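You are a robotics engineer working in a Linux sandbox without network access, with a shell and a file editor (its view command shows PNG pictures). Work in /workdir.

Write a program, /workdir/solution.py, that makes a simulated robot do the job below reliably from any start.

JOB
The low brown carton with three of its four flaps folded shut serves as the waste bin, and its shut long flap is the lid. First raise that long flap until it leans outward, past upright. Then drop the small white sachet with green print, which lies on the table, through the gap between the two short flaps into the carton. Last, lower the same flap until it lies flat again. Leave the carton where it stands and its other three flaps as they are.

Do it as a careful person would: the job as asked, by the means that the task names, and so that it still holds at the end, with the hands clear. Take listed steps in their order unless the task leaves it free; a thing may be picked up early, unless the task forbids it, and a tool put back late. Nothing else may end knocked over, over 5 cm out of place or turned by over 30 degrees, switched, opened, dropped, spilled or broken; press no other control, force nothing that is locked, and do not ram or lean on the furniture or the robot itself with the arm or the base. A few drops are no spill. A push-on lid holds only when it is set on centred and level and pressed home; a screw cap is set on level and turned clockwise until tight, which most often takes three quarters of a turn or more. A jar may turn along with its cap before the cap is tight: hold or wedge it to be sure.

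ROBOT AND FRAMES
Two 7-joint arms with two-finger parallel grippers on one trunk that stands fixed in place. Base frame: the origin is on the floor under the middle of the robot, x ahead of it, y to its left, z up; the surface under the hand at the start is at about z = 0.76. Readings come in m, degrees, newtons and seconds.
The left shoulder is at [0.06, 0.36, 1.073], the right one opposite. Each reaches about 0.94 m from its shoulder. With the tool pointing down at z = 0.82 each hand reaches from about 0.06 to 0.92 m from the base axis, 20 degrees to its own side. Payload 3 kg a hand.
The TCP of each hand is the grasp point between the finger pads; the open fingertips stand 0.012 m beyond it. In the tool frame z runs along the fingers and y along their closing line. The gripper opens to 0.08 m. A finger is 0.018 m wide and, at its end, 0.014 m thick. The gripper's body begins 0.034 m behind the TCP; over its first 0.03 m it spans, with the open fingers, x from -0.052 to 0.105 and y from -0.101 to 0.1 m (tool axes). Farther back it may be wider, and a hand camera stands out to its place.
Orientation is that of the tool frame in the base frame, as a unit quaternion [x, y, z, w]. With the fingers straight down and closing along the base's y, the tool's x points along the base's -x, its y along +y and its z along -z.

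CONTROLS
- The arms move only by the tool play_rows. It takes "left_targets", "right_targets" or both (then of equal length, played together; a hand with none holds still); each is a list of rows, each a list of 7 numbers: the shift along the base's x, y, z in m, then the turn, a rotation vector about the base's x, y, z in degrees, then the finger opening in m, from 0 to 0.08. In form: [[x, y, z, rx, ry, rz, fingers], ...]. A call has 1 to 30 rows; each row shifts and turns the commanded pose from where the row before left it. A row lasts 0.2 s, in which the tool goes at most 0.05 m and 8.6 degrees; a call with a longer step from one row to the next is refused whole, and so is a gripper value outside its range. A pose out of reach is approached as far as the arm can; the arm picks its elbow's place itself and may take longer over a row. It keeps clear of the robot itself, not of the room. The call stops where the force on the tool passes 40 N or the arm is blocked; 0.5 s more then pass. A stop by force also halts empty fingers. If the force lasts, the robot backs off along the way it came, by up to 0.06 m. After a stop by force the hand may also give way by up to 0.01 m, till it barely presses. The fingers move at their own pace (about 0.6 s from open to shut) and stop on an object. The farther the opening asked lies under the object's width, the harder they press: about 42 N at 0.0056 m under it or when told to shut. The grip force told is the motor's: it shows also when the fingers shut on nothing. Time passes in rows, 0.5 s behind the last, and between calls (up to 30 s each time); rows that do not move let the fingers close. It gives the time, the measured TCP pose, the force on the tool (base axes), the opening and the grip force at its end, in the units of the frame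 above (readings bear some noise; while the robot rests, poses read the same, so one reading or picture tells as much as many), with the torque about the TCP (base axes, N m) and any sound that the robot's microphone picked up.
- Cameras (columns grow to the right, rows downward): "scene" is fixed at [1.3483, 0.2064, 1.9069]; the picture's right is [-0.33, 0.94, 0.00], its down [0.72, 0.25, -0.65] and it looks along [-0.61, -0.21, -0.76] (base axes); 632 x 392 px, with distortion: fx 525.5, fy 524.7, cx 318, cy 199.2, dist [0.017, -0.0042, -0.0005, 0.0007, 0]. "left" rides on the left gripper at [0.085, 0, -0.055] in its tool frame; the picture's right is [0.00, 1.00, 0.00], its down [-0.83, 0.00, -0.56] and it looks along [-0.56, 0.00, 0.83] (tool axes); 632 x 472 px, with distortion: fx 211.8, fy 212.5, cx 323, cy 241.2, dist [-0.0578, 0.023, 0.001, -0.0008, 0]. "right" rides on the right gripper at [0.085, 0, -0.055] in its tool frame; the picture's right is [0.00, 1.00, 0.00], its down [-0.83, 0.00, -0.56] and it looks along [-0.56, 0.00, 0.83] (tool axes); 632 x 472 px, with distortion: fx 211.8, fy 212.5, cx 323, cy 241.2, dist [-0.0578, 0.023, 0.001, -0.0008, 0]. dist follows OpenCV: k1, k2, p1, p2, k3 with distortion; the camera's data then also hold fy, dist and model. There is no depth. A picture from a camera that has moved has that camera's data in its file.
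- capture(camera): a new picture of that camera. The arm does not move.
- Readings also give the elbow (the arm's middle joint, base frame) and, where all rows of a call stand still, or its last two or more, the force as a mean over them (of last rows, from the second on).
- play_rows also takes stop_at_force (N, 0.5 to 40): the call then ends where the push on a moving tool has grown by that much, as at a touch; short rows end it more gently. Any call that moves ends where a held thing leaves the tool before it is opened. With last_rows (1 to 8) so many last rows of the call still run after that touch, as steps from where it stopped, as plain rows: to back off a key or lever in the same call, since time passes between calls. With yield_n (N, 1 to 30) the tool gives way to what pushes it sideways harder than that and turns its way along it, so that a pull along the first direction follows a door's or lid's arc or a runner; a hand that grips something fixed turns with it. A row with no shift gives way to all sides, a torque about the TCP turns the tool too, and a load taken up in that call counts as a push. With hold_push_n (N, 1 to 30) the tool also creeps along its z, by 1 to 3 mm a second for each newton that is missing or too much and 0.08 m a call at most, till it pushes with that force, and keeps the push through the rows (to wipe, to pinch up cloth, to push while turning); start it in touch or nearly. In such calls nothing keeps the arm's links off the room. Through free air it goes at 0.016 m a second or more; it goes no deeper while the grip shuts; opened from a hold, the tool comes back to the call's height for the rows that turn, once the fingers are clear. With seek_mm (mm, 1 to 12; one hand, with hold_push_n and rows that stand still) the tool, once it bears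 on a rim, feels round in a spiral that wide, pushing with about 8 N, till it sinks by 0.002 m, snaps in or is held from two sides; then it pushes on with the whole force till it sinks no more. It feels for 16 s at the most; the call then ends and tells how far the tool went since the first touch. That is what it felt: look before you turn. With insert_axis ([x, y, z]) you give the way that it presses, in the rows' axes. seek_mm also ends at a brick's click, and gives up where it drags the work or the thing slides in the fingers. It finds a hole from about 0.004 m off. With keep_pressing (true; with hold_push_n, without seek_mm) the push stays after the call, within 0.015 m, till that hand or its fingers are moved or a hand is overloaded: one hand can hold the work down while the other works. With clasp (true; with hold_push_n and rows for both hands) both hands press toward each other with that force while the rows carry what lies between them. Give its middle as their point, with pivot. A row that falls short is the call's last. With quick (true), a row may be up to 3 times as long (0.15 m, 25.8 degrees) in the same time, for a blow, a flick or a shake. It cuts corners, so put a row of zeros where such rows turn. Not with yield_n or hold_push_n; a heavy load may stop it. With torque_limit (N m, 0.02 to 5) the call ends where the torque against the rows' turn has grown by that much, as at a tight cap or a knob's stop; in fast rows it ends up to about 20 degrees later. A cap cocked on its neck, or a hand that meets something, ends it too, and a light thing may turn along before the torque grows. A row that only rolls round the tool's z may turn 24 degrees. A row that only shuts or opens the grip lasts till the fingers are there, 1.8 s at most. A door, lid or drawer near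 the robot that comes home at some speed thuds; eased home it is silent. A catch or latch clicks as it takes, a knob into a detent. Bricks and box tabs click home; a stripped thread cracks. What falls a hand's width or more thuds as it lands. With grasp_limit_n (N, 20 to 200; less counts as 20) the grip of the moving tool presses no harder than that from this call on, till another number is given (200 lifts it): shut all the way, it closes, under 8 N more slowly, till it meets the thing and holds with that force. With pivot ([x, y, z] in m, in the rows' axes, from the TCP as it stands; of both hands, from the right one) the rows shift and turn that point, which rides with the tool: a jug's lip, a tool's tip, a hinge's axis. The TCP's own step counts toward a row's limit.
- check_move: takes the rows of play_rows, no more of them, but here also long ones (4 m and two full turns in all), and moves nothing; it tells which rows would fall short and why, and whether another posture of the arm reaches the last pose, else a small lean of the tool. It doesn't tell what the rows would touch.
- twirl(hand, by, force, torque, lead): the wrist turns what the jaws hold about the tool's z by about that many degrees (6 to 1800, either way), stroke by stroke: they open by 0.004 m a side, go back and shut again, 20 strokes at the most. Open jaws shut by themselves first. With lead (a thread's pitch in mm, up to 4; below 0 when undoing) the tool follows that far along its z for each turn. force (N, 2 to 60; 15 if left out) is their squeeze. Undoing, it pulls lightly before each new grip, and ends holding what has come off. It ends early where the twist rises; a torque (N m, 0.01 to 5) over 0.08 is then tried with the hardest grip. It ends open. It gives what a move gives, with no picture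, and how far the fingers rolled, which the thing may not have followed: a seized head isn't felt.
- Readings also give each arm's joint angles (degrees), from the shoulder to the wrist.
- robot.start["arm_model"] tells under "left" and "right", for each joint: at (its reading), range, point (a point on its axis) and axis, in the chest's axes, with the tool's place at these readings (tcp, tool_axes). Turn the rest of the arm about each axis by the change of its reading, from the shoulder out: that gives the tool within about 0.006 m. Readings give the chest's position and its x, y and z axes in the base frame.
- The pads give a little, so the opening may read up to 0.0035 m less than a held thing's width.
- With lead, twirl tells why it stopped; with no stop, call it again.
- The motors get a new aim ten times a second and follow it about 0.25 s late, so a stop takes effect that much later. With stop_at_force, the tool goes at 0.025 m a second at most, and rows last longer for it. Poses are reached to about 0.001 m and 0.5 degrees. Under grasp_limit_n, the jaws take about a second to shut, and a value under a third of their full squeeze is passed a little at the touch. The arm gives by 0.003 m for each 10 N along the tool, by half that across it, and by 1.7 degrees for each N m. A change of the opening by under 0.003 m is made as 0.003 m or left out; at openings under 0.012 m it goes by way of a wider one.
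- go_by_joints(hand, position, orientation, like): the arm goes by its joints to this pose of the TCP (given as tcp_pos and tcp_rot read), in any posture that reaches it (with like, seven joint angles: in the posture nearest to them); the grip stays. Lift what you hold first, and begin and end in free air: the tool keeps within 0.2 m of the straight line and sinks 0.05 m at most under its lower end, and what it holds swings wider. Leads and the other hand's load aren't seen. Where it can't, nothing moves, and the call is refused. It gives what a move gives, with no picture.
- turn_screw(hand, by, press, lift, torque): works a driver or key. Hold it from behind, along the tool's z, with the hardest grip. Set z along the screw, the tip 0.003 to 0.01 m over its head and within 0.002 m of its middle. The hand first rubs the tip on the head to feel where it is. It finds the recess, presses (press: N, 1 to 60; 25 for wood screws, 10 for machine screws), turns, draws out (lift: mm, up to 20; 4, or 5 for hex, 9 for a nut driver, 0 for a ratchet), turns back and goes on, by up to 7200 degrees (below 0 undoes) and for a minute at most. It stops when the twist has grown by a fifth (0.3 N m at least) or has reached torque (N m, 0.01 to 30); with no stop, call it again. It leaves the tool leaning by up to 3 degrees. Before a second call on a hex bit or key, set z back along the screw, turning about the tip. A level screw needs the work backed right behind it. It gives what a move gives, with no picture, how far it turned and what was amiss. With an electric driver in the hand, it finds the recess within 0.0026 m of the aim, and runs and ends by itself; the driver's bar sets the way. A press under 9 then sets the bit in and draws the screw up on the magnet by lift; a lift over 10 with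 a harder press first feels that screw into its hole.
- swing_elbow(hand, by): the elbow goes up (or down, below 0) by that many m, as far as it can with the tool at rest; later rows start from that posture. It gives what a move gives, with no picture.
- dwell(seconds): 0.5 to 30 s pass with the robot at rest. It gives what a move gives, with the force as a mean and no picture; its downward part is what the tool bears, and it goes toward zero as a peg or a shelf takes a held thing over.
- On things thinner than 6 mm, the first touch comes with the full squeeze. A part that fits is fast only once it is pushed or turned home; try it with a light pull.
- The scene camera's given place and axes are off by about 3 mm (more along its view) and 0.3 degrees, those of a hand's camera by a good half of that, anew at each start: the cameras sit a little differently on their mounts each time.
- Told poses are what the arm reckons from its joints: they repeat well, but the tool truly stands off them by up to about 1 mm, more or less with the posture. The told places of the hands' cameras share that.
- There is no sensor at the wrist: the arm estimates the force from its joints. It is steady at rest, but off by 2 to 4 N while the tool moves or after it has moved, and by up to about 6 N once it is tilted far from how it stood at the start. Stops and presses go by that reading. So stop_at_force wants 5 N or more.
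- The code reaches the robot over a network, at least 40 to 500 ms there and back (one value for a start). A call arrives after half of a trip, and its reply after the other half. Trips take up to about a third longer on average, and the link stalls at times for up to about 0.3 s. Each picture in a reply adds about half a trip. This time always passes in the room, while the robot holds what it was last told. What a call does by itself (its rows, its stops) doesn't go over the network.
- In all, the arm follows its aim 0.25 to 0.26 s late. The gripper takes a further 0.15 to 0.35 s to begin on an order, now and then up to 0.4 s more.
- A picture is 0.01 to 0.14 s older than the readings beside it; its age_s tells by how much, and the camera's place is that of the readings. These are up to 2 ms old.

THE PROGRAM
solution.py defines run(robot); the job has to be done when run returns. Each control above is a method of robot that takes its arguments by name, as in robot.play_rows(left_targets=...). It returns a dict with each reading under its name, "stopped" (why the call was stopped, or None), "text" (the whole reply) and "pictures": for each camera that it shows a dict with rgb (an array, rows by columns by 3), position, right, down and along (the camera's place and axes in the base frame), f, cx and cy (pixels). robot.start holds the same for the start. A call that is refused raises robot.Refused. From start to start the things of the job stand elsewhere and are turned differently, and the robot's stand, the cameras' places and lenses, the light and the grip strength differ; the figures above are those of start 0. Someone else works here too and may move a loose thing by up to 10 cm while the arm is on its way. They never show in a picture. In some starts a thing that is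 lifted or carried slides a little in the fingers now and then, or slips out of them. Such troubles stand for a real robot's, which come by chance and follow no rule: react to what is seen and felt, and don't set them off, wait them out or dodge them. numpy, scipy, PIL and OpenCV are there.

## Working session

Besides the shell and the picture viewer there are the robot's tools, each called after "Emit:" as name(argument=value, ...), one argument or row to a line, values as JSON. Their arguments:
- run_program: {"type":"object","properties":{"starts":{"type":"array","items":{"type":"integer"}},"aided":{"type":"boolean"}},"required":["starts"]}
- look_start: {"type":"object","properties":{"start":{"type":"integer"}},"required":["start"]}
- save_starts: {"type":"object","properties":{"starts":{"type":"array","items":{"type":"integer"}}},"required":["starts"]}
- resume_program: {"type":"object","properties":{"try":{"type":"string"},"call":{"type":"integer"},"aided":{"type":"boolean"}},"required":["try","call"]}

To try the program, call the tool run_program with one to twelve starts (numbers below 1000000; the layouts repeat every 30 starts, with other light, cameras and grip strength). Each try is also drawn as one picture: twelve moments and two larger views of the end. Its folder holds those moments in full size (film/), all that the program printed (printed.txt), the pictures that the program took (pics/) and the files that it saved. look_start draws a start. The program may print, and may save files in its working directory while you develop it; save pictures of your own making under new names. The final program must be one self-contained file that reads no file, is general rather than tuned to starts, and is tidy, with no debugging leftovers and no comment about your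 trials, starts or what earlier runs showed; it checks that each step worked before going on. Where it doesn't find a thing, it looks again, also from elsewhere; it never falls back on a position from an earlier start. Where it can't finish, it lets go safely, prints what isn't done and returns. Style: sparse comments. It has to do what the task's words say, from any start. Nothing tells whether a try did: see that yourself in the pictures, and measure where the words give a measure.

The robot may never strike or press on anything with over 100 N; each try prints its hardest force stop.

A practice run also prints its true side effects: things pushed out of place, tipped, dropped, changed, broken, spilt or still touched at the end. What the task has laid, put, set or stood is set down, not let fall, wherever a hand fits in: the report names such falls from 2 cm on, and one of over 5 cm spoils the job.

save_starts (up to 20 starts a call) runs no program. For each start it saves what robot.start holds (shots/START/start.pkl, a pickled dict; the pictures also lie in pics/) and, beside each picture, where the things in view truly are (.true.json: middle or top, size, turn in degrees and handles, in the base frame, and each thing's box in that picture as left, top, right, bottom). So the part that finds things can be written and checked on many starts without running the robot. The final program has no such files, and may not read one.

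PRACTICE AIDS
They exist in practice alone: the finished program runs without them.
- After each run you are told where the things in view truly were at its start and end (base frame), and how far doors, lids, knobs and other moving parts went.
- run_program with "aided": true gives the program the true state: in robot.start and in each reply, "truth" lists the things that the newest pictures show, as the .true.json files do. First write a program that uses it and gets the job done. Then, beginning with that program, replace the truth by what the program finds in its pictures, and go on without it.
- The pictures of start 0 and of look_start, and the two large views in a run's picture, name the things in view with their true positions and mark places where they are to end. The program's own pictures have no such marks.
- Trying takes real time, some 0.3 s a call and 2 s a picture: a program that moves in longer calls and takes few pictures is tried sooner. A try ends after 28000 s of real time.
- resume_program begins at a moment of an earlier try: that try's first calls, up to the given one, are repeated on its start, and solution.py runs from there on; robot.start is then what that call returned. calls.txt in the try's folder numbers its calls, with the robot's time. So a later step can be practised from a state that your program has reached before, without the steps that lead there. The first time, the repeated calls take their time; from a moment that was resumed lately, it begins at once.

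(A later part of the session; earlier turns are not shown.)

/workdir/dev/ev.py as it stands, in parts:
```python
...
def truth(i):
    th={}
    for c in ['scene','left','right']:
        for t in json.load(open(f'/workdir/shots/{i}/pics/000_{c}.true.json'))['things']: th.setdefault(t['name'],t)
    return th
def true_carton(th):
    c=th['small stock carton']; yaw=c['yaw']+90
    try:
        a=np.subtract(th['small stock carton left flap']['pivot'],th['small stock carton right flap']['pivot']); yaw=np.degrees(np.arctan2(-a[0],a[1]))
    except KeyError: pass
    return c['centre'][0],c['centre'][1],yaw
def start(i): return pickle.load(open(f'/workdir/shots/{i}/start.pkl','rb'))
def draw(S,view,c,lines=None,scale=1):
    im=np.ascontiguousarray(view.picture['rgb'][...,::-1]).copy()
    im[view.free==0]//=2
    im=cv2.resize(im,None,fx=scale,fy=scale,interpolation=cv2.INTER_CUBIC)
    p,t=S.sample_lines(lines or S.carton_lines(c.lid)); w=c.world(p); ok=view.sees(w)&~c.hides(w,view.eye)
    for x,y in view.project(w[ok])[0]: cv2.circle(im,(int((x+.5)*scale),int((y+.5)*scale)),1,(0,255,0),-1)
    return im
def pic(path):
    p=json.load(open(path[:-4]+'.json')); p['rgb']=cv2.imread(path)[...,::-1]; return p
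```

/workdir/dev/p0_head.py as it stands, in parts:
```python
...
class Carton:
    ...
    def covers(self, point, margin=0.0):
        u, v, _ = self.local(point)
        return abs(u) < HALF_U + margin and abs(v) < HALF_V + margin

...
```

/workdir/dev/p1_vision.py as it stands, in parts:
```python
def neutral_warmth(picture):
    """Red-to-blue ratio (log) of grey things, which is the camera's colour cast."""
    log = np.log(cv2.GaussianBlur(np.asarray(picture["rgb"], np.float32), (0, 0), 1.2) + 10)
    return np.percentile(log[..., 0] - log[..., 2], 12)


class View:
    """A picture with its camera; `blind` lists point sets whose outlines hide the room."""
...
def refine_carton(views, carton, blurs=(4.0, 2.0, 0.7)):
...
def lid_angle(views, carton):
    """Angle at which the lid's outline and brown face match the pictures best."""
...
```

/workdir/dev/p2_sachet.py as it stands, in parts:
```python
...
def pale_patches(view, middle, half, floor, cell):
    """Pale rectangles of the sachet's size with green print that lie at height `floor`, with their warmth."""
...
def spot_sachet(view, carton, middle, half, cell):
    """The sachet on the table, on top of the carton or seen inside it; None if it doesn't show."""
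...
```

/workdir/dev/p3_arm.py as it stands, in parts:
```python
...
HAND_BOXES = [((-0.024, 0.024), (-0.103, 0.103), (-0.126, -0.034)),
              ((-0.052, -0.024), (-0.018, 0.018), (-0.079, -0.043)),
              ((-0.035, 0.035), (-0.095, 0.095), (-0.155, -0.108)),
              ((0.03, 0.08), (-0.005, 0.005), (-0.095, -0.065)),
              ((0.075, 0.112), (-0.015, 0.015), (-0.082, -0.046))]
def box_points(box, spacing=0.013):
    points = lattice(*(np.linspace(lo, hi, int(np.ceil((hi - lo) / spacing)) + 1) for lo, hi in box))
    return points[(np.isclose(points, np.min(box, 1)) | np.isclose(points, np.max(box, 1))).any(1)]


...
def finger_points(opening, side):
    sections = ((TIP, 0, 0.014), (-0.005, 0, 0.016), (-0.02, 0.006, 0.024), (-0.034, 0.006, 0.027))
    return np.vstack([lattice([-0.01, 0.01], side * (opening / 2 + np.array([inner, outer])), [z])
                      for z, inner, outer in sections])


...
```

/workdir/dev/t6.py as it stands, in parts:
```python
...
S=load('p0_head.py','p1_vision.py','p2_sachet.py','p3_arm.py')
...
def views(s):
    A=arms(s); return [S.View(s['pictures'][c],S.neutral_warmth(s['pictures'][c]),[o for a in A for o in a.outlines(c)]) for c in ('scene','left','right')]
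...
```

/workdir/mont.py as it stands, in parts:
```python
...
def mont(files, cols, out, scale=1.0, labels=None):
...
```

```bash
cd /workdir/dev && cat ev.py t6.py; echo ------; cat lib0.py e2.py; cat ../mont.py; ls ../runs
```

```text
import pickle, json, sys, time, numpy as np, cv2
sys.path.insert(0,'/workdir')
from mont import mont
np.set_printoptions(precision=4, suppress=True, linewidth=200)
def load(*parts):
    import types
    m=types.ModuleType('sol'); sys.modules['sol']=m
    exec(''.join(open('/workdir/dev/'+p).read() for p in parts), m.__dict__); return m
def truth(i):
    th={}
    for c in ['scene','left','right']:
        for t in json.load(open(f'/workdir/shots/{i}/pics/000_{c}.true.json'))['things']: th.setdefault(t['name'],t)
    return th
def true_carton(th):
    c=th['small stock carton']; yaw=c['yaw']+90
    try:
        a=np.subtract(th['small stock carton left flap']['pivot'],th['small stock carton right flap']['pivot']); yaw=np.degrees(np.arctan2(-a[0],a[1]))
    except KeyError: pass
    return c['centre'][0],c['centre'][1],yaw
def start(i): return pickle.load(open(f'/workdir/shots/{i}/start.pkl','rb'))
def draw(S,view,c,lines=None,scale=1):
    im=np.ascontiguousarray(view.picture['rgb'][...,::-1]).copy()
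    im[view.free==0]//=2
    im=cv2.resize(im,None,fx=scale,fy=scale,interpolation=cv2.INTER_CUBIC)
    p,t=S.sample_lines(lines or S.carton_lines(c.lid)); w=c.world(p); ok=view.sees(w)&~c.hides(w,view.eye)
    for x,y in view.project(w[ok])[0]: cv2.circle(im,(int((x+.5)*scale),int((y+.5)*scale)),1,(0,255,0),-1)
    return im
def pic(path):
    p=json.load(open(path[:-4]+'.json')); p['rgb']=cv2.imread(path)[...,::-1]; return p
from ev import *
import re
S=load('p0_head.py','p1_vision.py','p2_sachet.py','p3_arm.py')
class R: pass
def arms(s):
    r=R(); r.start=s; return [S.Arm(r,h) for h in ('left','right')]
def views(s):
    A=arms(s); return [S.View(s['pictures'][c],S.neutral_warmth(s['pictures'][c]),[o for a in A for o in a.outlines(c)]) for c in ('scene','left','right')]
if __name__=='__main__':
    A=arms(start(0)); a=A[1]; print(a.shoulder,a.upper,a.fore,a.offset,a.length)
    for a,p,J in [(A[1],S.make_pose([0.6425,-0.0675,0.9175],96,40,6),[1.0,25.3,23.7,117.2,-93.1,18.2,9.6]),(A[1],S.make_pose([0.816,-0.0493,1.0449],96,40,6),[-0.4,39.8,30.2,82.1,-55.3,31.7,-38.3]),(A[0],S.make_pose([0.801,0.1418,0.7742],-185),[18.9,65.2,-4.1,59.4,4.4,55.4,-170.0]),(A[1],S.make_pose([0.8103,-0.0494,1.0303],96,5,6),[16.6,64.6,24.1,25.9,-24,85.4,-69])]:
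        P=p[None]; e,root,w,out=a.posture(P); local=np.einsum("ni,nij->nj", out, S.tool_axes(P))
        span=np.sqrt(a.upper**2+a.fore**2+2*a.upper*a.fore*np.cos(np.radians(J[3]-26.76)))
        print(a.stretch(P),span, a.side*S.wrap(-np.degrees(np.arctan2(local[:,1],-local[:,0])),P[:,5]-a.heading(P)),J[6], a.link_clearance(P,S.Carton(0.6,-0.072,6)), a.side*np.cross(S.tool_axes(P)[...,2],out))
    ims=[]
    for i in range(40):
        s=start(i); t=time.time(); vs=views(s); tc=true_carton(truth(i)); g=S.carton_guesses(vs,-90)
        c=S.find_carton(vs,-90); sa=S.spot_sachet(vs[0],c,(0.55,0.0),0.85,0.004); ts=np.array(truth(i)['fennel sachet']['centre'])
        print(i,np.round([1000*(c.x-tc[0]),1000*(c.y-tc[1]),c.yaw-tc[2]],1),'col %.2f %.2f'%(g[0][1],g[-1][1]),'edge %.2f'%S.edge_fit(vs,c,S.carton_lines(-90))(c,0.7),S.lid_angle(vs,c),np.round(1000*(sa.at-ts)[:2]),sa.yaw,'%.2f %.1fs'%(sa.score,time.time()-t))
        if i in (10,14,8): 
            cl=S.Clutter(vs,c,sa.at); ims+=[draw(S,vs[0],c),draw(S,vs[1],c),cv2.resize(np.dstack([np.clip(cl.room*2000,0,255).astype(np.uint8)[::-1]]*3),None,fx=2.4,fy=2.4)]
    mont(ims,3,'../v/a.png')
------
import numpy as np, cv2, pickle
from scipy.spatial.transform import Rotation as Rot
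np.set_printoptions(precision=4, suppress=True, linewidth=200)
DOWN = Rot.from_quat([0,1,0,0])
def rz(d): return Rot.from_euler('z', d, degrees=True)
def ry(d): return Rot.from_euler('y', d, degrees=True)
def rx(d): return Rot.from_euler('x', d, degrees=True)

class Bot:
    def __init__(s, robot):
        s.r = robot; s.last = robot.start
        s.grip = {'left': 0.08, 'right': 0.08}
    def pose(s, h):
        return np.array(s.last[h+'_tcp_pos']), Rot.from_quat(s.last[h+'_tcp_rot'])
    def rows(s, h, way, step=0.04, turn=8.0, grip=None):
        p, R = s.pose(h)
        if grip is not None: s.grip[h] = grip
        out = []
        for q, Q in way:
            q = np.array(q, float)
            rv = (Q*R.inv()).as_rotvec(degrees=True)
            n = max(1, int(np.ceil(max(np.linalg.norm(q-p)/step, np.linalg.norm(rv)/turn))))
            out += [[*((q-p)/n).tolist(), *(rv/n).tolist(), s.grip[h]]]*n
            p, R = q, Q
        return out
    def go(s, h, way, step=0.04, turn=8.0, grip=None, **kw):
        rows = s.rows(h, way, step, turn, grip)
        for i in range(0, len(rows), 30):
            s.last = s.r.play_rows(**{h+'_targets': rows[i:i+30]}, **kw)
            if s.last['stopped']: break
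        p, R = s.pose(h)
        print(h, 't', s.last['clock'], 'pos', p, 'err', np.round(1000*(p-way[-1][0]),1), round(np.degrees((R*way[-1][1].inv()).magnitude()),1), 'F', s.last[h+'_contact_force'], 'open', s.last[h+'_opening'], 'stop', s.last['stopped'], list(s.last.get('pictures',{})), 'J', s.last[h+'_joint angles'])
        return s.last
    def cap(s, c):
        return s.r.capture(camera=c)
def thing(rep, name):
    for t in rep.get('truth', []):
        if t['name'] == name: return t
def run(robot):
    b = Bot(robot)
    c = thing(robot.start, 'small stock carton')
    sa = thing(robot.start, 'fennel sachet')
    yaw = c['yaw']+90
    C = np.array([*c['centre'][:2], 0]); Y = rz(yaw)
    W = lambda u,v,z: C+Y.apply([u,v,z])
    def show(cam='scene'):
        r = b.cap(cam)
        print('   lid', thing(r,'small stock carton back flap')['now'], thing(r,'small stock carton')['centre'], thing(r,'small stock carton')['yaw'], thing(r,'fennel sachet'))
    b.go('left',[(np.array([0.5,0.25,1.25]),rz(-90)*DOWN),(np.array([0.5,0.10,1.24]),rx(-56)*rz(-90)*DOWN)])
    log=[]
    for a in [0,90,180]:
        b.go('right',[(np.array([0.5,-0.12,1.15]),rz(a-45)*DOWN),(np.array([0.5,-0.12,1.15]),rz(a)*DOWN)])
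        r=b.cap('left'); log.append(r)
    pickle.dump(log,open('hand.pkl','wb'))
    b.go('right',[(np.array([0.45,-0.35,1.2]),rz(90)*DOWN)])
    b.go('left',[(np.array([0.5,0.25,1.25]),rz(-90)*DOWN)])
    r=robot.check_move(left_targets=[[0.45,0,-0.4,0,0,0,0.08]]); print({k:v for k,v in r.items()})
    r=robot.check_move(left_targets=[[0.1,0,-0.1,0,0,0,0.08],[0.1,0,-0.1,0,0,0,0.08]]); print({k:v for k,v in r.items()})
    S=np.array(sa['centre']); G=rz(175)*DOWN
    b.go('left',[(np.array([0.65,0.25,1.1]),rz(-140)*DOWN),(S+[0,0,0.2],G)])
    show('left')
    b.go('left',[(S+[0,0,0.06],G)],step=0.02)
    show('left')
    b.go('left',[(S+[0,0,0.015],G)],step=0.01)
    b.go('left',[(S+[0,0,0.004],G)],step=0.002,stop_at_force=6)
    p,R=b.pose('left')
    b.go('left',[(p+[0,0,0.002],G)],step=0.002)
    b.last=robot.play_rows(left_targets=[[0,0,0,0,0,0,0.0]],grasp_limit_n=20); b.grip['left']=0
    print(b.last['left_opening'],b.last['left_grip_force']); show('left')
    b.go('left',[(S+[0,0,0.05],G)],step=0.01); show('left')
    b.go('left',[(S+[-0.02,0.13,0.05],G)],step=0.02); show('left')
    ori = lambda a: Y*ry(-a)*rz(90)*DOWN
    H=np.array([0.1367,0.912])
    def arc(th,r):
        t=np.radians(th); return H+r*np.array([np.sin(t),np.cos(t)])
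    def near(u,z,a,v=0):
        t=np.radians(a); return W(u+0.04*np.cos(t)-0.012*np.sin(t),v,z+0.04*np.sin(t)+0.012*np.cos(t)),ori(a)
    def far(u,z,a,v=0):
        t=np.radians(a); return W(u-0.04*np.cos(t)-0.012*np.sin(t),v,z-0.04*np.sin(t)+0.012*np.cos(t)),ori(a)
    b.go('right',[near(-0.04,1.03,40)]); show('right')
    b.go('right',[near(-0.015,0.885,40),near(0.02,0.882,40)],step=0.012); show('right')
    b.go('right',[near(*arc(th,0.114),40) for th in range(-90,31,10)],step=0.012); show('right')
    b.go('right',[near(*arc(0,0.114),40),near(*arc(-10,0.17),40)],step=0.02); show('right')
    b.go('right',[(np.array([0.45,-0.4,1.2]),rz(90)*DOWN)]); show()
    b.go('left',[(S+[-0.05,0.15,0.33],G),(W(0,0.3,1.1),Y*rz(-135)*DOWN),(W(0,0.0,1.08),Y*rz(-90)*DOWN)]); show('left')
    b.go('left',[(W(0,0.0,0.90),Y*rz(-90)*DOWN)],step=0.02); show('left')
    b.last=robot.play_rows(left_targets=[[0,0,0,0,0,0,0.08]]); b.grip['left']=0.08; print(b.last['text'][-300:])
    show('left')
    b.go('left',[(W(0,-0.07,1.05),Y*rz(-90)*DOWN)],step=0.02); show('left')
    b.go('left',[(W(-0.1,0.35,1.15),Y*rz(-90)*DOWN)]); show('left')
    v=-0.1
    b.go('right',[far(0.12,1.12,25,v),far(0.225,1.075,25,v)]); show('right')
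    b.go('right',[far(0.232,1.01,25,v)],step=0.012); show('right')
    b.go('right',[far(*(arc(th,0.114)+0.0025*np.array([np.cos(np.radians(th)),-np.sin(np.radians(th))])),-5+30*(th+90)/130,v) for th in list(range(40,-81,-10))+[-85]],step=0.012); show('right')
    b.go('right',[far(0.0227,0.905,-5,v)],step=0.002,stop_at_force=6); show('right')
    print(b.last['text'])
    p,R=b.pose('right')
    b.go('right',[(p+[0,0,0.15],R)],step=0.02); show('right')
    robot.dwell(seconds=10); show()
import sys, cv2, numpy as np
def mont(files, cols, out, scale=1.0, labels=None):
    ims=[cv2.imread(f) if isinstance(f,str) else f for f in files]
    if scale!=1: ims=[cv2.resize(i,None,fx=scale,fy=scale,interpolation=cv2.INTER_AREA if scale<1 else cv2.INTER_CUBIC) for i in ims]
    h=max(i.shape[0] for i in ims); w=max(i.shape[1] for i in ims)
    rows=(len(ims)+cols-1)//cols
    M=np.zeros((rows*h,cols*w,3),np.uint8)
    for k,i in enumerate(ims):
        i=i.copy()
        if labels: cv2.putText(i,str(labels[k]),(4,16),0,0.55,(0,255,255),2)
        M[k//cols*h:k//cols*h+i.shape[0],k%cols*w:k%cols*w+i.shape[1]]=i
    cv2.imwrite(out,M)
003_start17
004_start0
005_start0
```

```bash
cd /workdir && ls runs/005_start0 runs/005_start0/pics | head -80; cat runs/005_start0/printed.txt | cut -c1-260 | head -70
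```

```text
runs/005_start0:
calls.txt
film
film.png
hand.pkl
pics
printed.txt
solution.py

runs/005_start0/pics:
000_left.json
000_left.png
000_right.json
000_right.png
000_scene.json
000_scene.png
004_left.json
004_left.png
006_left.json
006_left.png
009_left.json
009_left.png
016_left.json
016_left.png
019_left.json
019_left.png
025_left.json
025_left.png
027_left.json
027_left.png
029_left.json
029_left.png
032_right.json
032_right.png
034_right.json
034_right.png
037_right.json
037_right.png
039_right.json
039_right.png
042_scene.json
042_scene.png
045_left.json
045_left.png
047_left.json
047_left.png
049_left.json
049_left.png
052_left.json
052_left.png
054_left.json
054_left.png
057_right.json
057_right.png
059_right.json
059_right.png
062_right.json
062_right.png
064_right.json
064_right.png
066_right.json
066_right.png
069_scene.json
069_scene.png
left t 4.6 pos [0.4999 0.0994 1.2402] err [-0.1 -0.6  0.2] 0.2 F [0.6, 1.4, -0.8] open 0.0801 stop None [] J [34.5, -20.3, -16.4, 127.0, 54.1, 63.3, -93.7]
right t 7.7 pos [ 0.4999 -0.1194  1.1498] err [-0.1  0.6 -0.2] 0.3 F [-0.3, 0.4, 0.4] open 0.0801 stop None [] J [15.2, -10.8, 12.5, 118.8, 2.4, 71.9, 26.6]
right t 10.9 pos [ 0.5007 -0.1206  1.1494] err [ 0.7 -0.6 -0.6] 0.3 F [-0.4, -1.5, -0.6] open 0.0801 stop None [] J [21.8, -10.7, 6.1, 118.9, 1.5, 71.7, -62.7]
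right t 14.1 pos [ 0.4999 -0.1203  1.1498] err [-0.1 -0.3 -0.2] 0.5 F [-0.4, -0.9, -0.5] open 0.0801 stop None [] J [28.4, -10.8, 0.3, 119.1, -0.2, 71.6, -151.0]
right t 17.3 pos [ 0.449  -0.3495  1.2006] err [-1.   0.5  0.6] 0.5 F [-0.2, 0.2, -1.0] open 0.0801 stop None [] J [6.4, -31.0, -3.9, 130.0, -1.9, 80.8, -86.3]
left t 19.7 pos [0.4997 0.2503 1.2502] err [-0.3  0.3  0.2] 0.4 F [0.6, -1.3, -2.9] open 0.0801 stop None [] J [22.7, -18.9, -7.2, 112.3, -2.1, 86.4, -73.7]
{'stopped': None, 'text': 'left hand would fall short: row 1 (row 1: the arm is stretched; short by 0.124 m and 0.0 degrees; no clear posture reaches the last pose from here)', 'left hand would fall short': 'row 1 (row 1: the arm is stretched; short by 0.124 m
{'stopped': None, 'text': 'every row is in reach', 'every row is in reach': '', 'truth': [{'name': 'small stock carton back flap', 'centre': [0.669, -0.065, 0.912], 'handles': [[0.607, -0.071, 0.912]], 'moves': 'turns', 'axis': [-0.1, 0.99, 0.0], 'pivot': [0.7
left t 23.6 pos [0.8014 0.1421 0.9616] err [ 0.4  0.1 -1.4] 0.2 F [1.6, -0.6, -1.7] open 0.0801 stop None [] J [19.1, 49.9, -4.7, 58.9, 3.7, 71.4, -170.3]
   lid -90.0 [0.6, -0.072, 0.833] -84.0 {'name': 'fennel sachet', 'centre': [0.801, 0.142, 0.763], 'corners': [[0.832, 0.162, 0.765], [0.773, 0.167, 0.765], [0.77, 0.122, 0.765], [0.829, 0.118, 0.764]], 'top_z': 0.766}
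left t 25.8 pos [0.8009 0.142  0.8244] err [-0.1  0.   1.4] 0.2 F [1.6, -1.0, -0.9] open 0.0801 stop None [] J [18.2, 59.5, -2.8, 62.2, 2.8, 58.3, -169.9]
   lid -90.0 [0.6, -0.072, 0.833] -84.0 {'name': 'fennel sachet', 'centre': [0.801, 0.142, 0.763], 'corners': [[0.832, 0.162, 0.765], [0.773, 0.167, 0.765], [0.77, 0.122, 0.765], [0.829, 0.118, 0.764]], 'top_z': 0.766}
left t 27.7 pos [0.8013 0.1419 0.7781] err [ 0.3 -0.1  0.1] 0.2 F [0.3, -0.7, -0.9] open 0.0801 stop None [] J [18.9, 64.8, -4.2, 59.6, 4.6, 55.6, -170.6]
left t 29.6 pos [0.8011 0.1412 0.7721] err [ 0.1 -0.8  5.1] 0.2 F [0.7, -0.1, -1.7] open 0.0801 stop stopped in row 6 (left hand): the force on the tool changed by as much as was asked; the commanded pose now lies on the row's line, as far along as the tool go
left t 30.6 pos [0.801  0.1418 0.7742] err [-0.1  0.6  0.1] 0.4 F [1.6, -1.3, -2.5] open 0.0801 stop None [] J [18.9, 65.2, -4.1, 59.4, 4.4, 55.4, -170.0]
0.0095 19.2
   lid -90.0 [0.6, -0.072, 0.833] -84.0 {'name': 'fennel sachet', 'centre': [0.801, 0.14, 0.773], 'corners': [[0.83, 0.131, 0.761], [0.829, 0.145, 0.761], [0.771, 0.148, 0.766], [0.772, 0.131, 0.766]], 'top_z': 0.787}
left t 37.7 pos [0.8011 0.1415 0.8133] err [ 0.1 -0.5  0.3] 0.3 F [2.7, -2.0, -1.8] open 0.0095 stop None [] J [18.8, 60.7, -3.8, 61.6, 3.8, 57.7, -169.8]
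   lid -90.0 [0.6, -0.072, 0.833] -84.0 {'name': 'fennel sachet', 'centre': [0.801, 0.14, 0.812], 'corners': [[0.83, 0.131, 0.8], [0.828, 0.145, 0.799], [0.771, 0.147, 0.805], [0.773, 0.13, 0.806]], 'top_z': 0.827}
left t 39.9 pos [0.7809 0.2713 0.8136] err [-0.1 -0.7  0.6] 0.7 F [1.2, -1.5, -1.1] open 0.0092 stop None [] J [10.4, 50.4, -4.4, 80.7, 5.1, 49.4, -181.1]
   lid -90.0 [0.6, -0.072, 0.833] -84.0 {'name': 'fennel sachet', 'centre': [0.781, 0.27, 0.812], 'corners': [[0.809, 0.26, 0.8], [0.808, 0.274, 0.798], [0.751, 0.278, 0.805], [0.755, 0.259, 0.806]], 'top_z': 0.827}
right t 42.6 pos [ 0.5831 -0.0739  1.0648] err [ 0.1 -0.1 -0.1] 0.1 F [-0.3, -1.0, 0.1] open 0.0801 stop None [] J [-1.8, -1.8, 28.6, 132.8, -50.2, 16.5, -24.2]
   lid -90.0 [0.6, -0.072, 0.833] -84.0 {'name': 'fennel sachet', 'centre': [0.781, 0.27, 0.812], 'corners': [[0.809, 0.26, 0.799], [0.81, 0.272, 0.808], [0.751, 0.277, 0.806], [0.755, 0.258, 0.807]], 'top_z': 0.827}
right t 46.7 pos [ 0.6425 -0.0675  0.9175] err [-0.2  0.   0.6] 0.1 F [-1.4, 1.8, 0.0] open 0.0801 stop None [] J [1.0, 25.3, 23.7, 117.2, -93.1, 18.2, 9.6]
   lid -90.0 [0.6, -0.072, 0.833] -84.0 {'name': 'fennel sachet', 'centre': [0.781, 0.27, 0.812], 'corners': [[0.813, 0.269, 0.818], [0.751, 0.277, 0.806], [0.753, 0.26, 0.807], [0.808, 0.256, 0.801]], 'top_z': 0.827}
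right t 52.9 pos [ 0.816  -0.0493  1.0449] err [ 0.6  0.1 -0.7] 0.1 F [-1.8, 0.6, 1.0] open 0.0801 stop None [] J [-0.4, 39.8, 30.2, 82.1, -55.3, 31.7, -38.3]
   lid 31.2 [0.6, -0.072, 0.833] -84.0 {'name': 'fennel sachet', 'centre': [0.782, 0.27, 0.812], 'corners': [[0.809, 0.259, 0.799], [0.81, 0.272, 0.807], [0.751, 0.277, 0.807], [0.757, 0.258, 0.807]], 'top_z': 0.828}
right t 55.1 pos [ 0.7292 -0.0584  1.1146] err [-0.2 -0.   0.3] 0.1 F [-1.4, 1.1, -1.0] open 0.0801 stop None [] J [-8.5, 20.3, 36.9, 101.8, -49.0, 30.4, -37.1]
   lid 31.2 [0.6, -0.072, 0.833] -84.0 {'name': 'fennel sachet', 'centre': [0.782, 0.27, 0.813], 'corners': [[0.809, 0.259, 0.799], [0.81, 0.273, 0.807], [0.751, 0.277, 0.808], [0.756, 0.258, 0.808]], 'top_z': 0.828}
right t 58.3 pos [ 0.4497 -0.4005  1.2   ] err [-0.3 -0.5  0. ] 0.5 F [0.5, 0.1, -0.4] open 0.0801 stop None [] J [-26.8, -32.0, 16.1, 129.7, 8.9, 81.2, -104.5]
   lid 31.2 [0.6, -0.072, 0.833] -84.0 {'name': 'fennel sachet', 'centre': [0.782, 0.27, 0.812], 'corners': [[0.809, 0.258, 0.799], [0.81, 0.273, 0.807], [0.751, 0.278, 0.809], [0.757, 0.258, 0.808]], 'top_z': 0.828}
left t 63.9 pos [ 0.6002 -0.0715  1.0806] err [0.2 0.5 0.6] 0.4 F [1.3, -0.1, -0.8] open 0.0084 stop None [] J [36.8, 25.9, 2.5, 81.2, -1.5, 72.8, -44.6]
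   lid 31.2 [0.6, -0.072, 0.833] -84.0 {'name': 'fennel sachet', 'centre': [0.6, -0.072, 1.079], 'corners': [[0.616, -0.096, 1.076], [0.608, -0.043, 1.069], [0.595, -0.042, 1.086], [0.593, -0.103, 1.072]], 'top_z': 1.091}
left t 66.7 pos [ 0.6002 -0.0732  0.899 ] err [ 0.2 -1.2 -1. ] 0.2 F [1.3, 0.5, -1.9] open 0.0084 stop None [] J [36.0, 36.1, 3.3, 92.2, -2.5, 51.9, -43.8]
   lid 31.2 [0.6, -0.072, 0.833] -84.0 {'name': 'fennel sachet', 'centre': [0.6, -0.074, 0.898], 'corners': [[0.615, -0.099, 0.892], [0.606, -0.043, 0.89], [0.592, -0.047, 0.886], [0.595, -0.104, 0.886]], 'top_z': 0.911}
.0801
right_grip_force: 0.1
right_joint angles: [-26.7, -31.9, 16.1, 129.5, 8.7, 81.4, -104.3]
right_elbow: [-0.0191, -0.2951, 1.3829]
left joints allow a turn about the tool's z of: [190.0, -190.0]
chest position: [0.0, 0.0001, 1.0729]
chest axes: [[1.0, 0.0, 0.0], [0.0, 1.0, 0.0], [0.0, 0.0, 1.0]]
   lid 31.2 [0.6, -0.072, 0.833] -84.0 {'name': 'fennel sachet', 'centre': [0.592, -0.083, 0.771], 'corners': [[0.618, -0.058, 0.772], [0.577, -0.05, 0.767], [0.566, -0.108, 0.77], [0.61, -0.115, 0.771]], 'top_z': 0.776}
left t 71.0 pos [ 0.6071 -0.142   1.0497] err [-0.2 -0.4 -0.3] 0.2 F [0.7, 0.8, -0.4] open 0.0801 stop None [] J [39.4, 39.0, 4.9, 64.7, -3.2, 76.7, -40.0]
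   lid 31.2 [0.6, -0.072, 0.833] -84.0 {'name': 'fennel sachet', 'centre': [0.592, -0.083, 0.771], 'corners': [[0.618, -0.058, 0.772], [0.577, -0.05, 0.767], [0.566, -0.108, 0.77], [0.61, -0.115, 0.771]], 'top_z': 0.776}
left t 74.2 pos [0.4637 0.2665 1.1504] err [-0.3  0.9  0.4] 0.2 F [2.5, -0.8, -2.5] open 0.0801 stop None [] J [24.8, -26.6, -10.1, 133.5, -4.6, 72.7, -67.0]
   lid 31.2 [0.6, -0.072, 0.833] -84.0 {'name': 'fennel sachet', 'centre': [0.592, -0.083, 0.771], 'corners': [[0.618, -0.058, 0.772], [0.577, -0.05, 0.767], [0.566, -0.108, 0.77], [0.61, -0.115, 0.771]], 'top_z': 0.776}
right t 78.1 pos [ 0.7932 -0.1526  1.0702] err [ 0.1 -0.3  1.2] 0.4 F [-0.7, 0.3, 1.0] open 0.0801 stop None [] J [-10.9, 31.0, 33.8, 88.4, -31.3, 43.5, -61.7]
   lid 31.2 [0.6, -0.072, 0.833] -84.0 {'name': 'fennel sachet', 'centre': [0.592, -0.083, 0.771], 'corners': [[0.618, -0.058, 0.772], [0.577, -0.05, 0.767], [0.566, -0.108, 0.77], [0.61, -0.115, 0.771]], 'top_z': 0.776}
right t 80.3 pos [ 0.7991 -0.1513  1.0043] err [-1.   0.2  0.3] 0.3 F [-0.4, 0.2, -0.1] open 0.0801 stop None [] J [-9.2, 35.9, 30.8, 90.1, -34.7, 37.0, -59.3]
   lid 31.2 [0.6, -0.072, 0.833] -84.0 {'name': 'fennel sachet', 'centre': [0.592, -0.083, 0.771], 'corners': [[0.618, -0.058, 0.772], [0.577, -0.05, 0.767], [0.566, -0.108, 0.77], [0.61, -0.115, 0.771]], 'top_z': 0.776}
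right t 87.2 pos [ 0.5963 -0.1726  0.938 ] err [ 1.5  0.5 -1.1] 0.4 F [0.2, 0.0, 0.1] open 0.0801 stop None [] J [-20.8, 19.3, 41.6, 119.0, -15.7, 50.9, -65.8]
   lid -85.2 [0.6, -0.072, 0.833] -84.0 {'name': 'fennel sachet', 'centre': [0.592, -0.083, 0.771], 'corners': [[0.618, -0.058, 0.772], [0.577, -0.05, 0.767], [0.566, -0.108, 0.77], [0.61, -0.115, 0.771]], 'top_z': 0.776}
right t 89.5 pos [ 0.5955 -0.1728  0.9301] err [1.1 0.3 9.7] 0.7 F [0.2, -1.3, 2.3] open 0.0801 stop stopped in row 7 (right hand): the force on the tool changed by as much as was asked; the commanded pose now lies on the row's line, as far along as the tool g
   lid -90.0 [0.6, -0.072, 0.833] -84.0 {'name': 'fennel sachet', 'centre': [0.592, -0.083, 0.771], 'corners': [[0.618, -0.058, 0.772], [0.577, -0.05, 0.767], [0.566, -0.108, 0.77], [0.61, -0.115, 0.771]], 'top_z': 0.776}
clock: 89.5
left_tcp_pos: [0.464, 0.2664, 1.1505]
left_tcp_rot: [0.669, 0.743, 0.0, 0.0]
left_contact_force: [1.6, -1.6, -0.4]
left_moment: [-0.03, 0.18, -0.03]
left_opening: 0.0801
left_grip_force: 0.1
left_joint angles: [24.8, -26.4, -10.0, 133.3, -4.7, 72.8, -66.8]
left_elbow: [0.004, 0.4022, 1.3922]
right_tcp_pos: [0.5955, -0.1728, 0.9301]
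right_tcp_rot: [0.741, -0.67, -0.025, 0.029]
right_contact_force: [0.2, -1.3, 2.3]
right_moment: [0.12, -0.19, -0.03]
right_opening: 0.0801
right_grip_force: 0.1
```

View /workdir/start0/pics/000_scene.png

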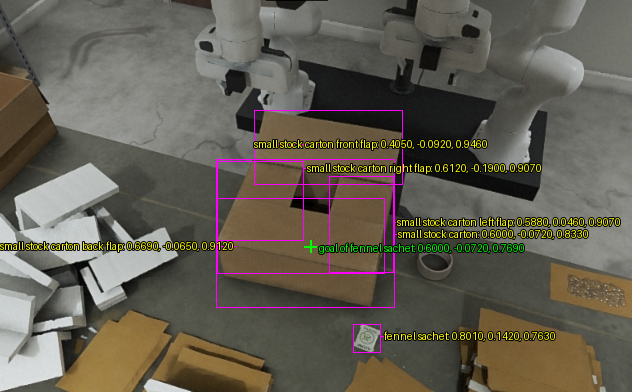

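```bash
cd /workdir/dev && cat > t7.py <<'EOF'
from t6 import *
D='/workdir/runs/005_start0/pics/'
neutral={c:S.neutral_warmth(pic(D+f'000_{c}.png')) for c in ('scene','left','right')}
def hv(n,c,opening=0.08):
    p=pic(D+f'{n:03d}_{c}.png')
    blind=[]
    if c!='scene':
        A=np.array([p[k] for k in ('right','down','along')]); T=np.array([[0,1,0],[-0.83,0,-0.56],[-0.56,0,0.83]]); T/=np.linalg.norm(T,axis=1,keepdims=True)
        R=A.T@T; tcp=np.array(p['position'])-R@[0.085,0,-0.055]
        blind=[tcp+q@R.T for q in [S.finger_points(opening,s)*[1.15,1,1] for s in (-1,1)]+[S.box_points(S.HAND_BOXES[0])]]
    return S.View(p,neutral[c],blind)
C=S.Carton(0.6,-0.072,5.9)
ims=[]
for n,c,lid,mid in [(16,'left',-90,(0.8,0.14)),(19,'left',-90,(0.8,0.14)),(49,'left',31,(0.6,-0.07)),(52,'left',31,(0.6,-0.07)),(54,'left',31,(0.6,-0.07))]:
    v=hv(n,c); cc=S.replace(C,lid=lid); t=time.time()
    print(n,S.spot_sachet(v,cc,mid,0.14,0.002),'%.1fs'%(time.time()-t),[(np.round(s.at[:2],3),round(s.score,2),round(float(w),2)) for s,w in S.pale_patches(v,mid,0.14,S.TABLE,0.002)])
for n,c,lid in [(16,'left',-90),(19,'left',-90),(32,'right',-90),(39,'right',31),(45,'left',31),(52,'left',31),(54,'left',31),(57,'right',31),(66,'right',-90),(42,'scene',31),(69,'scene',-90)]:
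    v=hv(n,c); cc=S.replace(C,lid=lid,x=C.x+0.004,y=C.y-0.003,yaw=6.5); t=time.time()
    m,e=S.refine_carton([v],cc,blurs=(3.0,1.5,0.7))
    print(n,c,'%.4f %.4f %.2f edges %.2f'%(m.x,m.y,m.yaw,e),'lid',S.lid_angle([v],m),'%.1fs'%(time.time()-t))
    ims.append(draw(S,v,m))
mont(ims[:9],3,'../v/a.png',0.8)
EOF
python3 t7.py
cat > t8.py <<'EOF'
from t6 import *
out=[]
for i in range(40):
    s=start(i); vs=views(s); tc=true_carton(truth(i)); c=S.Carton(*tc); ts=np.array(truth(i)['fennel sachet']['centre'])
    row=[]
    for v in vs:
        r=[(np.linalg.norm(sa.at[:2]-ts[:2])<0.02,sa.score,w,sa.at) for sa,w in S.pale_patches(v,(0.55,0),0.85,S.TABLE,0.004)]
        r+=[(False,sa.score,w,sa.at) for sa,w in S.pale_patches(v,(c.x,c.y),0.26,S.SHORT_TOP,0.004) if c.covers(sa.at,0.005)]
        tr=max([x[1] for x in r if x[0]],default=0); fa=max([x for x in r if not x[0] and x[2]<0.25],key=lambda x:x[1],default=(0,0,0,np.zeros(3)))
        row.append('%.2f/%.2f'%(tr,fa[1])+(str(np.round(fa[3],2)) if fa[1]>0.42 else ''))
    print(i,*row)
EOF
python3 t8.py
```

```text
16 Sachet(at=array([0.802, 0.144, 0.76 ]), yaw=np.float64(175.0), score=np.float32(1.0948611), inside=False) 4.0s [(array([0.802, 0.144]), np.float32(1.09), 0.03)]
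19 Sachet(at=array([0.802, 0.144, 0.76 ]), yaw=np.float64(175.0), score=np.float32(1.0645262), inside=False) 0.8s [(array([0.802, 0.144]), np.float32(1.06), 0.02)]
49 None 3.7s []
52 Sachet(at=array([ 0.592, -0.082,  0.76 ]), yaw=np.float64(80.0), score=np.float32(1.2837971), inside=True) 3.7s [(array([ 0.592, -0.082]), np.float32(1.28), 0.23)]
54 None 3.7s []
16 left 0.6012 -0.0698 5.55 edges 0.56 lid 58.5 0.2s
19 left 0.6052 -0.0726 6.20 edges 0.38 lid -90.0 0.2s
32 right 0.5988 -0.0746 6.22 edges 0.70 lid -90.0 0.2s
39 right 0.5974 -0.0757 5.59 edges 0.65 lid 33.0 0.2s
45 left 0.6000 -0.0711 5.81 edges 0.65 lid 16.5 0.2s
52 left 0.5984 -0.0712 5.91 edges 0.70 lid 31.5 0.2s
54 left 0.5998 -0.0715 5.61 edges 0.65 lid 30.0 0.2s
57 right 0.5962 -0.0749 5.81 edges 0.60 lid 7.5 0.2s
66 right 0.5986 -0.0736 6.17 edges 0.56 lid -88.5 0.2s
42 scene 0.5949 -0.0786 5.62 edges 0.66 lid 33.0 0.2s
69 scene 0.5953 -0.0792 5.65 edges 0.61 lid -90.0 0.2s
0 1.04/-0.10 0.00/0.19 0.00/0.10
1 1.06/0.00 1.00/0.00 0.00/0.00
2 1.06/0.00 1.05/0.00 0.00/0.23
3 1.05/0.00 0.99/0.00 0.00/0.16
4 1.02/0.00 0.95/0.00 0.00/0.05
5 0.91/0.00 0.00/-0.41 0.93/0.03
6 1.14/0.00 0.00/-0.10 0.00/0.00
7 1.07/0.00 0.90/0.11 0.00/0.21
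8 1.10/0.00 0.98/0.28 0.94/0.00
9 1.05/0.00 0.92/0.00 0.00/0.00
10 1.04/0.00 0.00/-0.47 0.86/0.20
11 1.07/0.00 0.83/-0.63 0.00/0.00
12 1.02/0.00 0.93/0.00 0.67/0.19
13 1.02/0.00 1.01/0.00 0.96/0.32
14 1.07/0.02 0.00/0.00 0.00/0.25
15 1.00/0.00 0.99/0.00 0.00/0.21
16 1.03/0.00 0.00/0.00 0.00/0.03
17 1.01/0.00 0.90/0.00 0.97/0.00
18 1.19/0.00 0.00/0.00 0.00/0.28
19 1.10/0.00 0.00/0.00 0.00/0.06
20 1.06/0.00 0.89/0.00 0.00/-0.02
21 1.04/0.00 0.93/0.24 0.00/0.21
22 1.03/0.00 0.96/-0.17 0.00/0.00
23 1.04/0.00 0.00/0.00 0.00/0.00
24 1.08/0.00 0.98/-0.54 0.00/0.00
25 1.11/0.00 0.99/0.00 0.00/0.18
26 0.98/0.00 0.93/0.00 0.00/0.08
27 1.13/0.13 0.00/0.00 0.00/0.25
28 1.09/0.32 0.83/0.00 0.00/0.00
29 1.01/0.00 1.00/0.00 0.00/0.25
30 0.99/0.00 0.93/0.06 0.00/0.00
31 1.07/-0.59 0.00/0.00 0.00/0.26
32 1.01/0.00 0.90/0.00 0.00/-0.03
33 1.08/0.00 0.00/0.32 0.00/0.00
34 1.03/0.00 0.00/0.00 0.00/0.05
35 1.04/0.00 1.02/-0.22 0.00/0.11
36 1.07/0.00 0.00/0.29 0.00/0.29
37 0.93/0.00 0.80/0.00 0.00/0.30
38 1.04/0.00 1.04/-0.65 0.80/0.02
39 1.06/0.04 0.00/0.00 0.00/0.00
```

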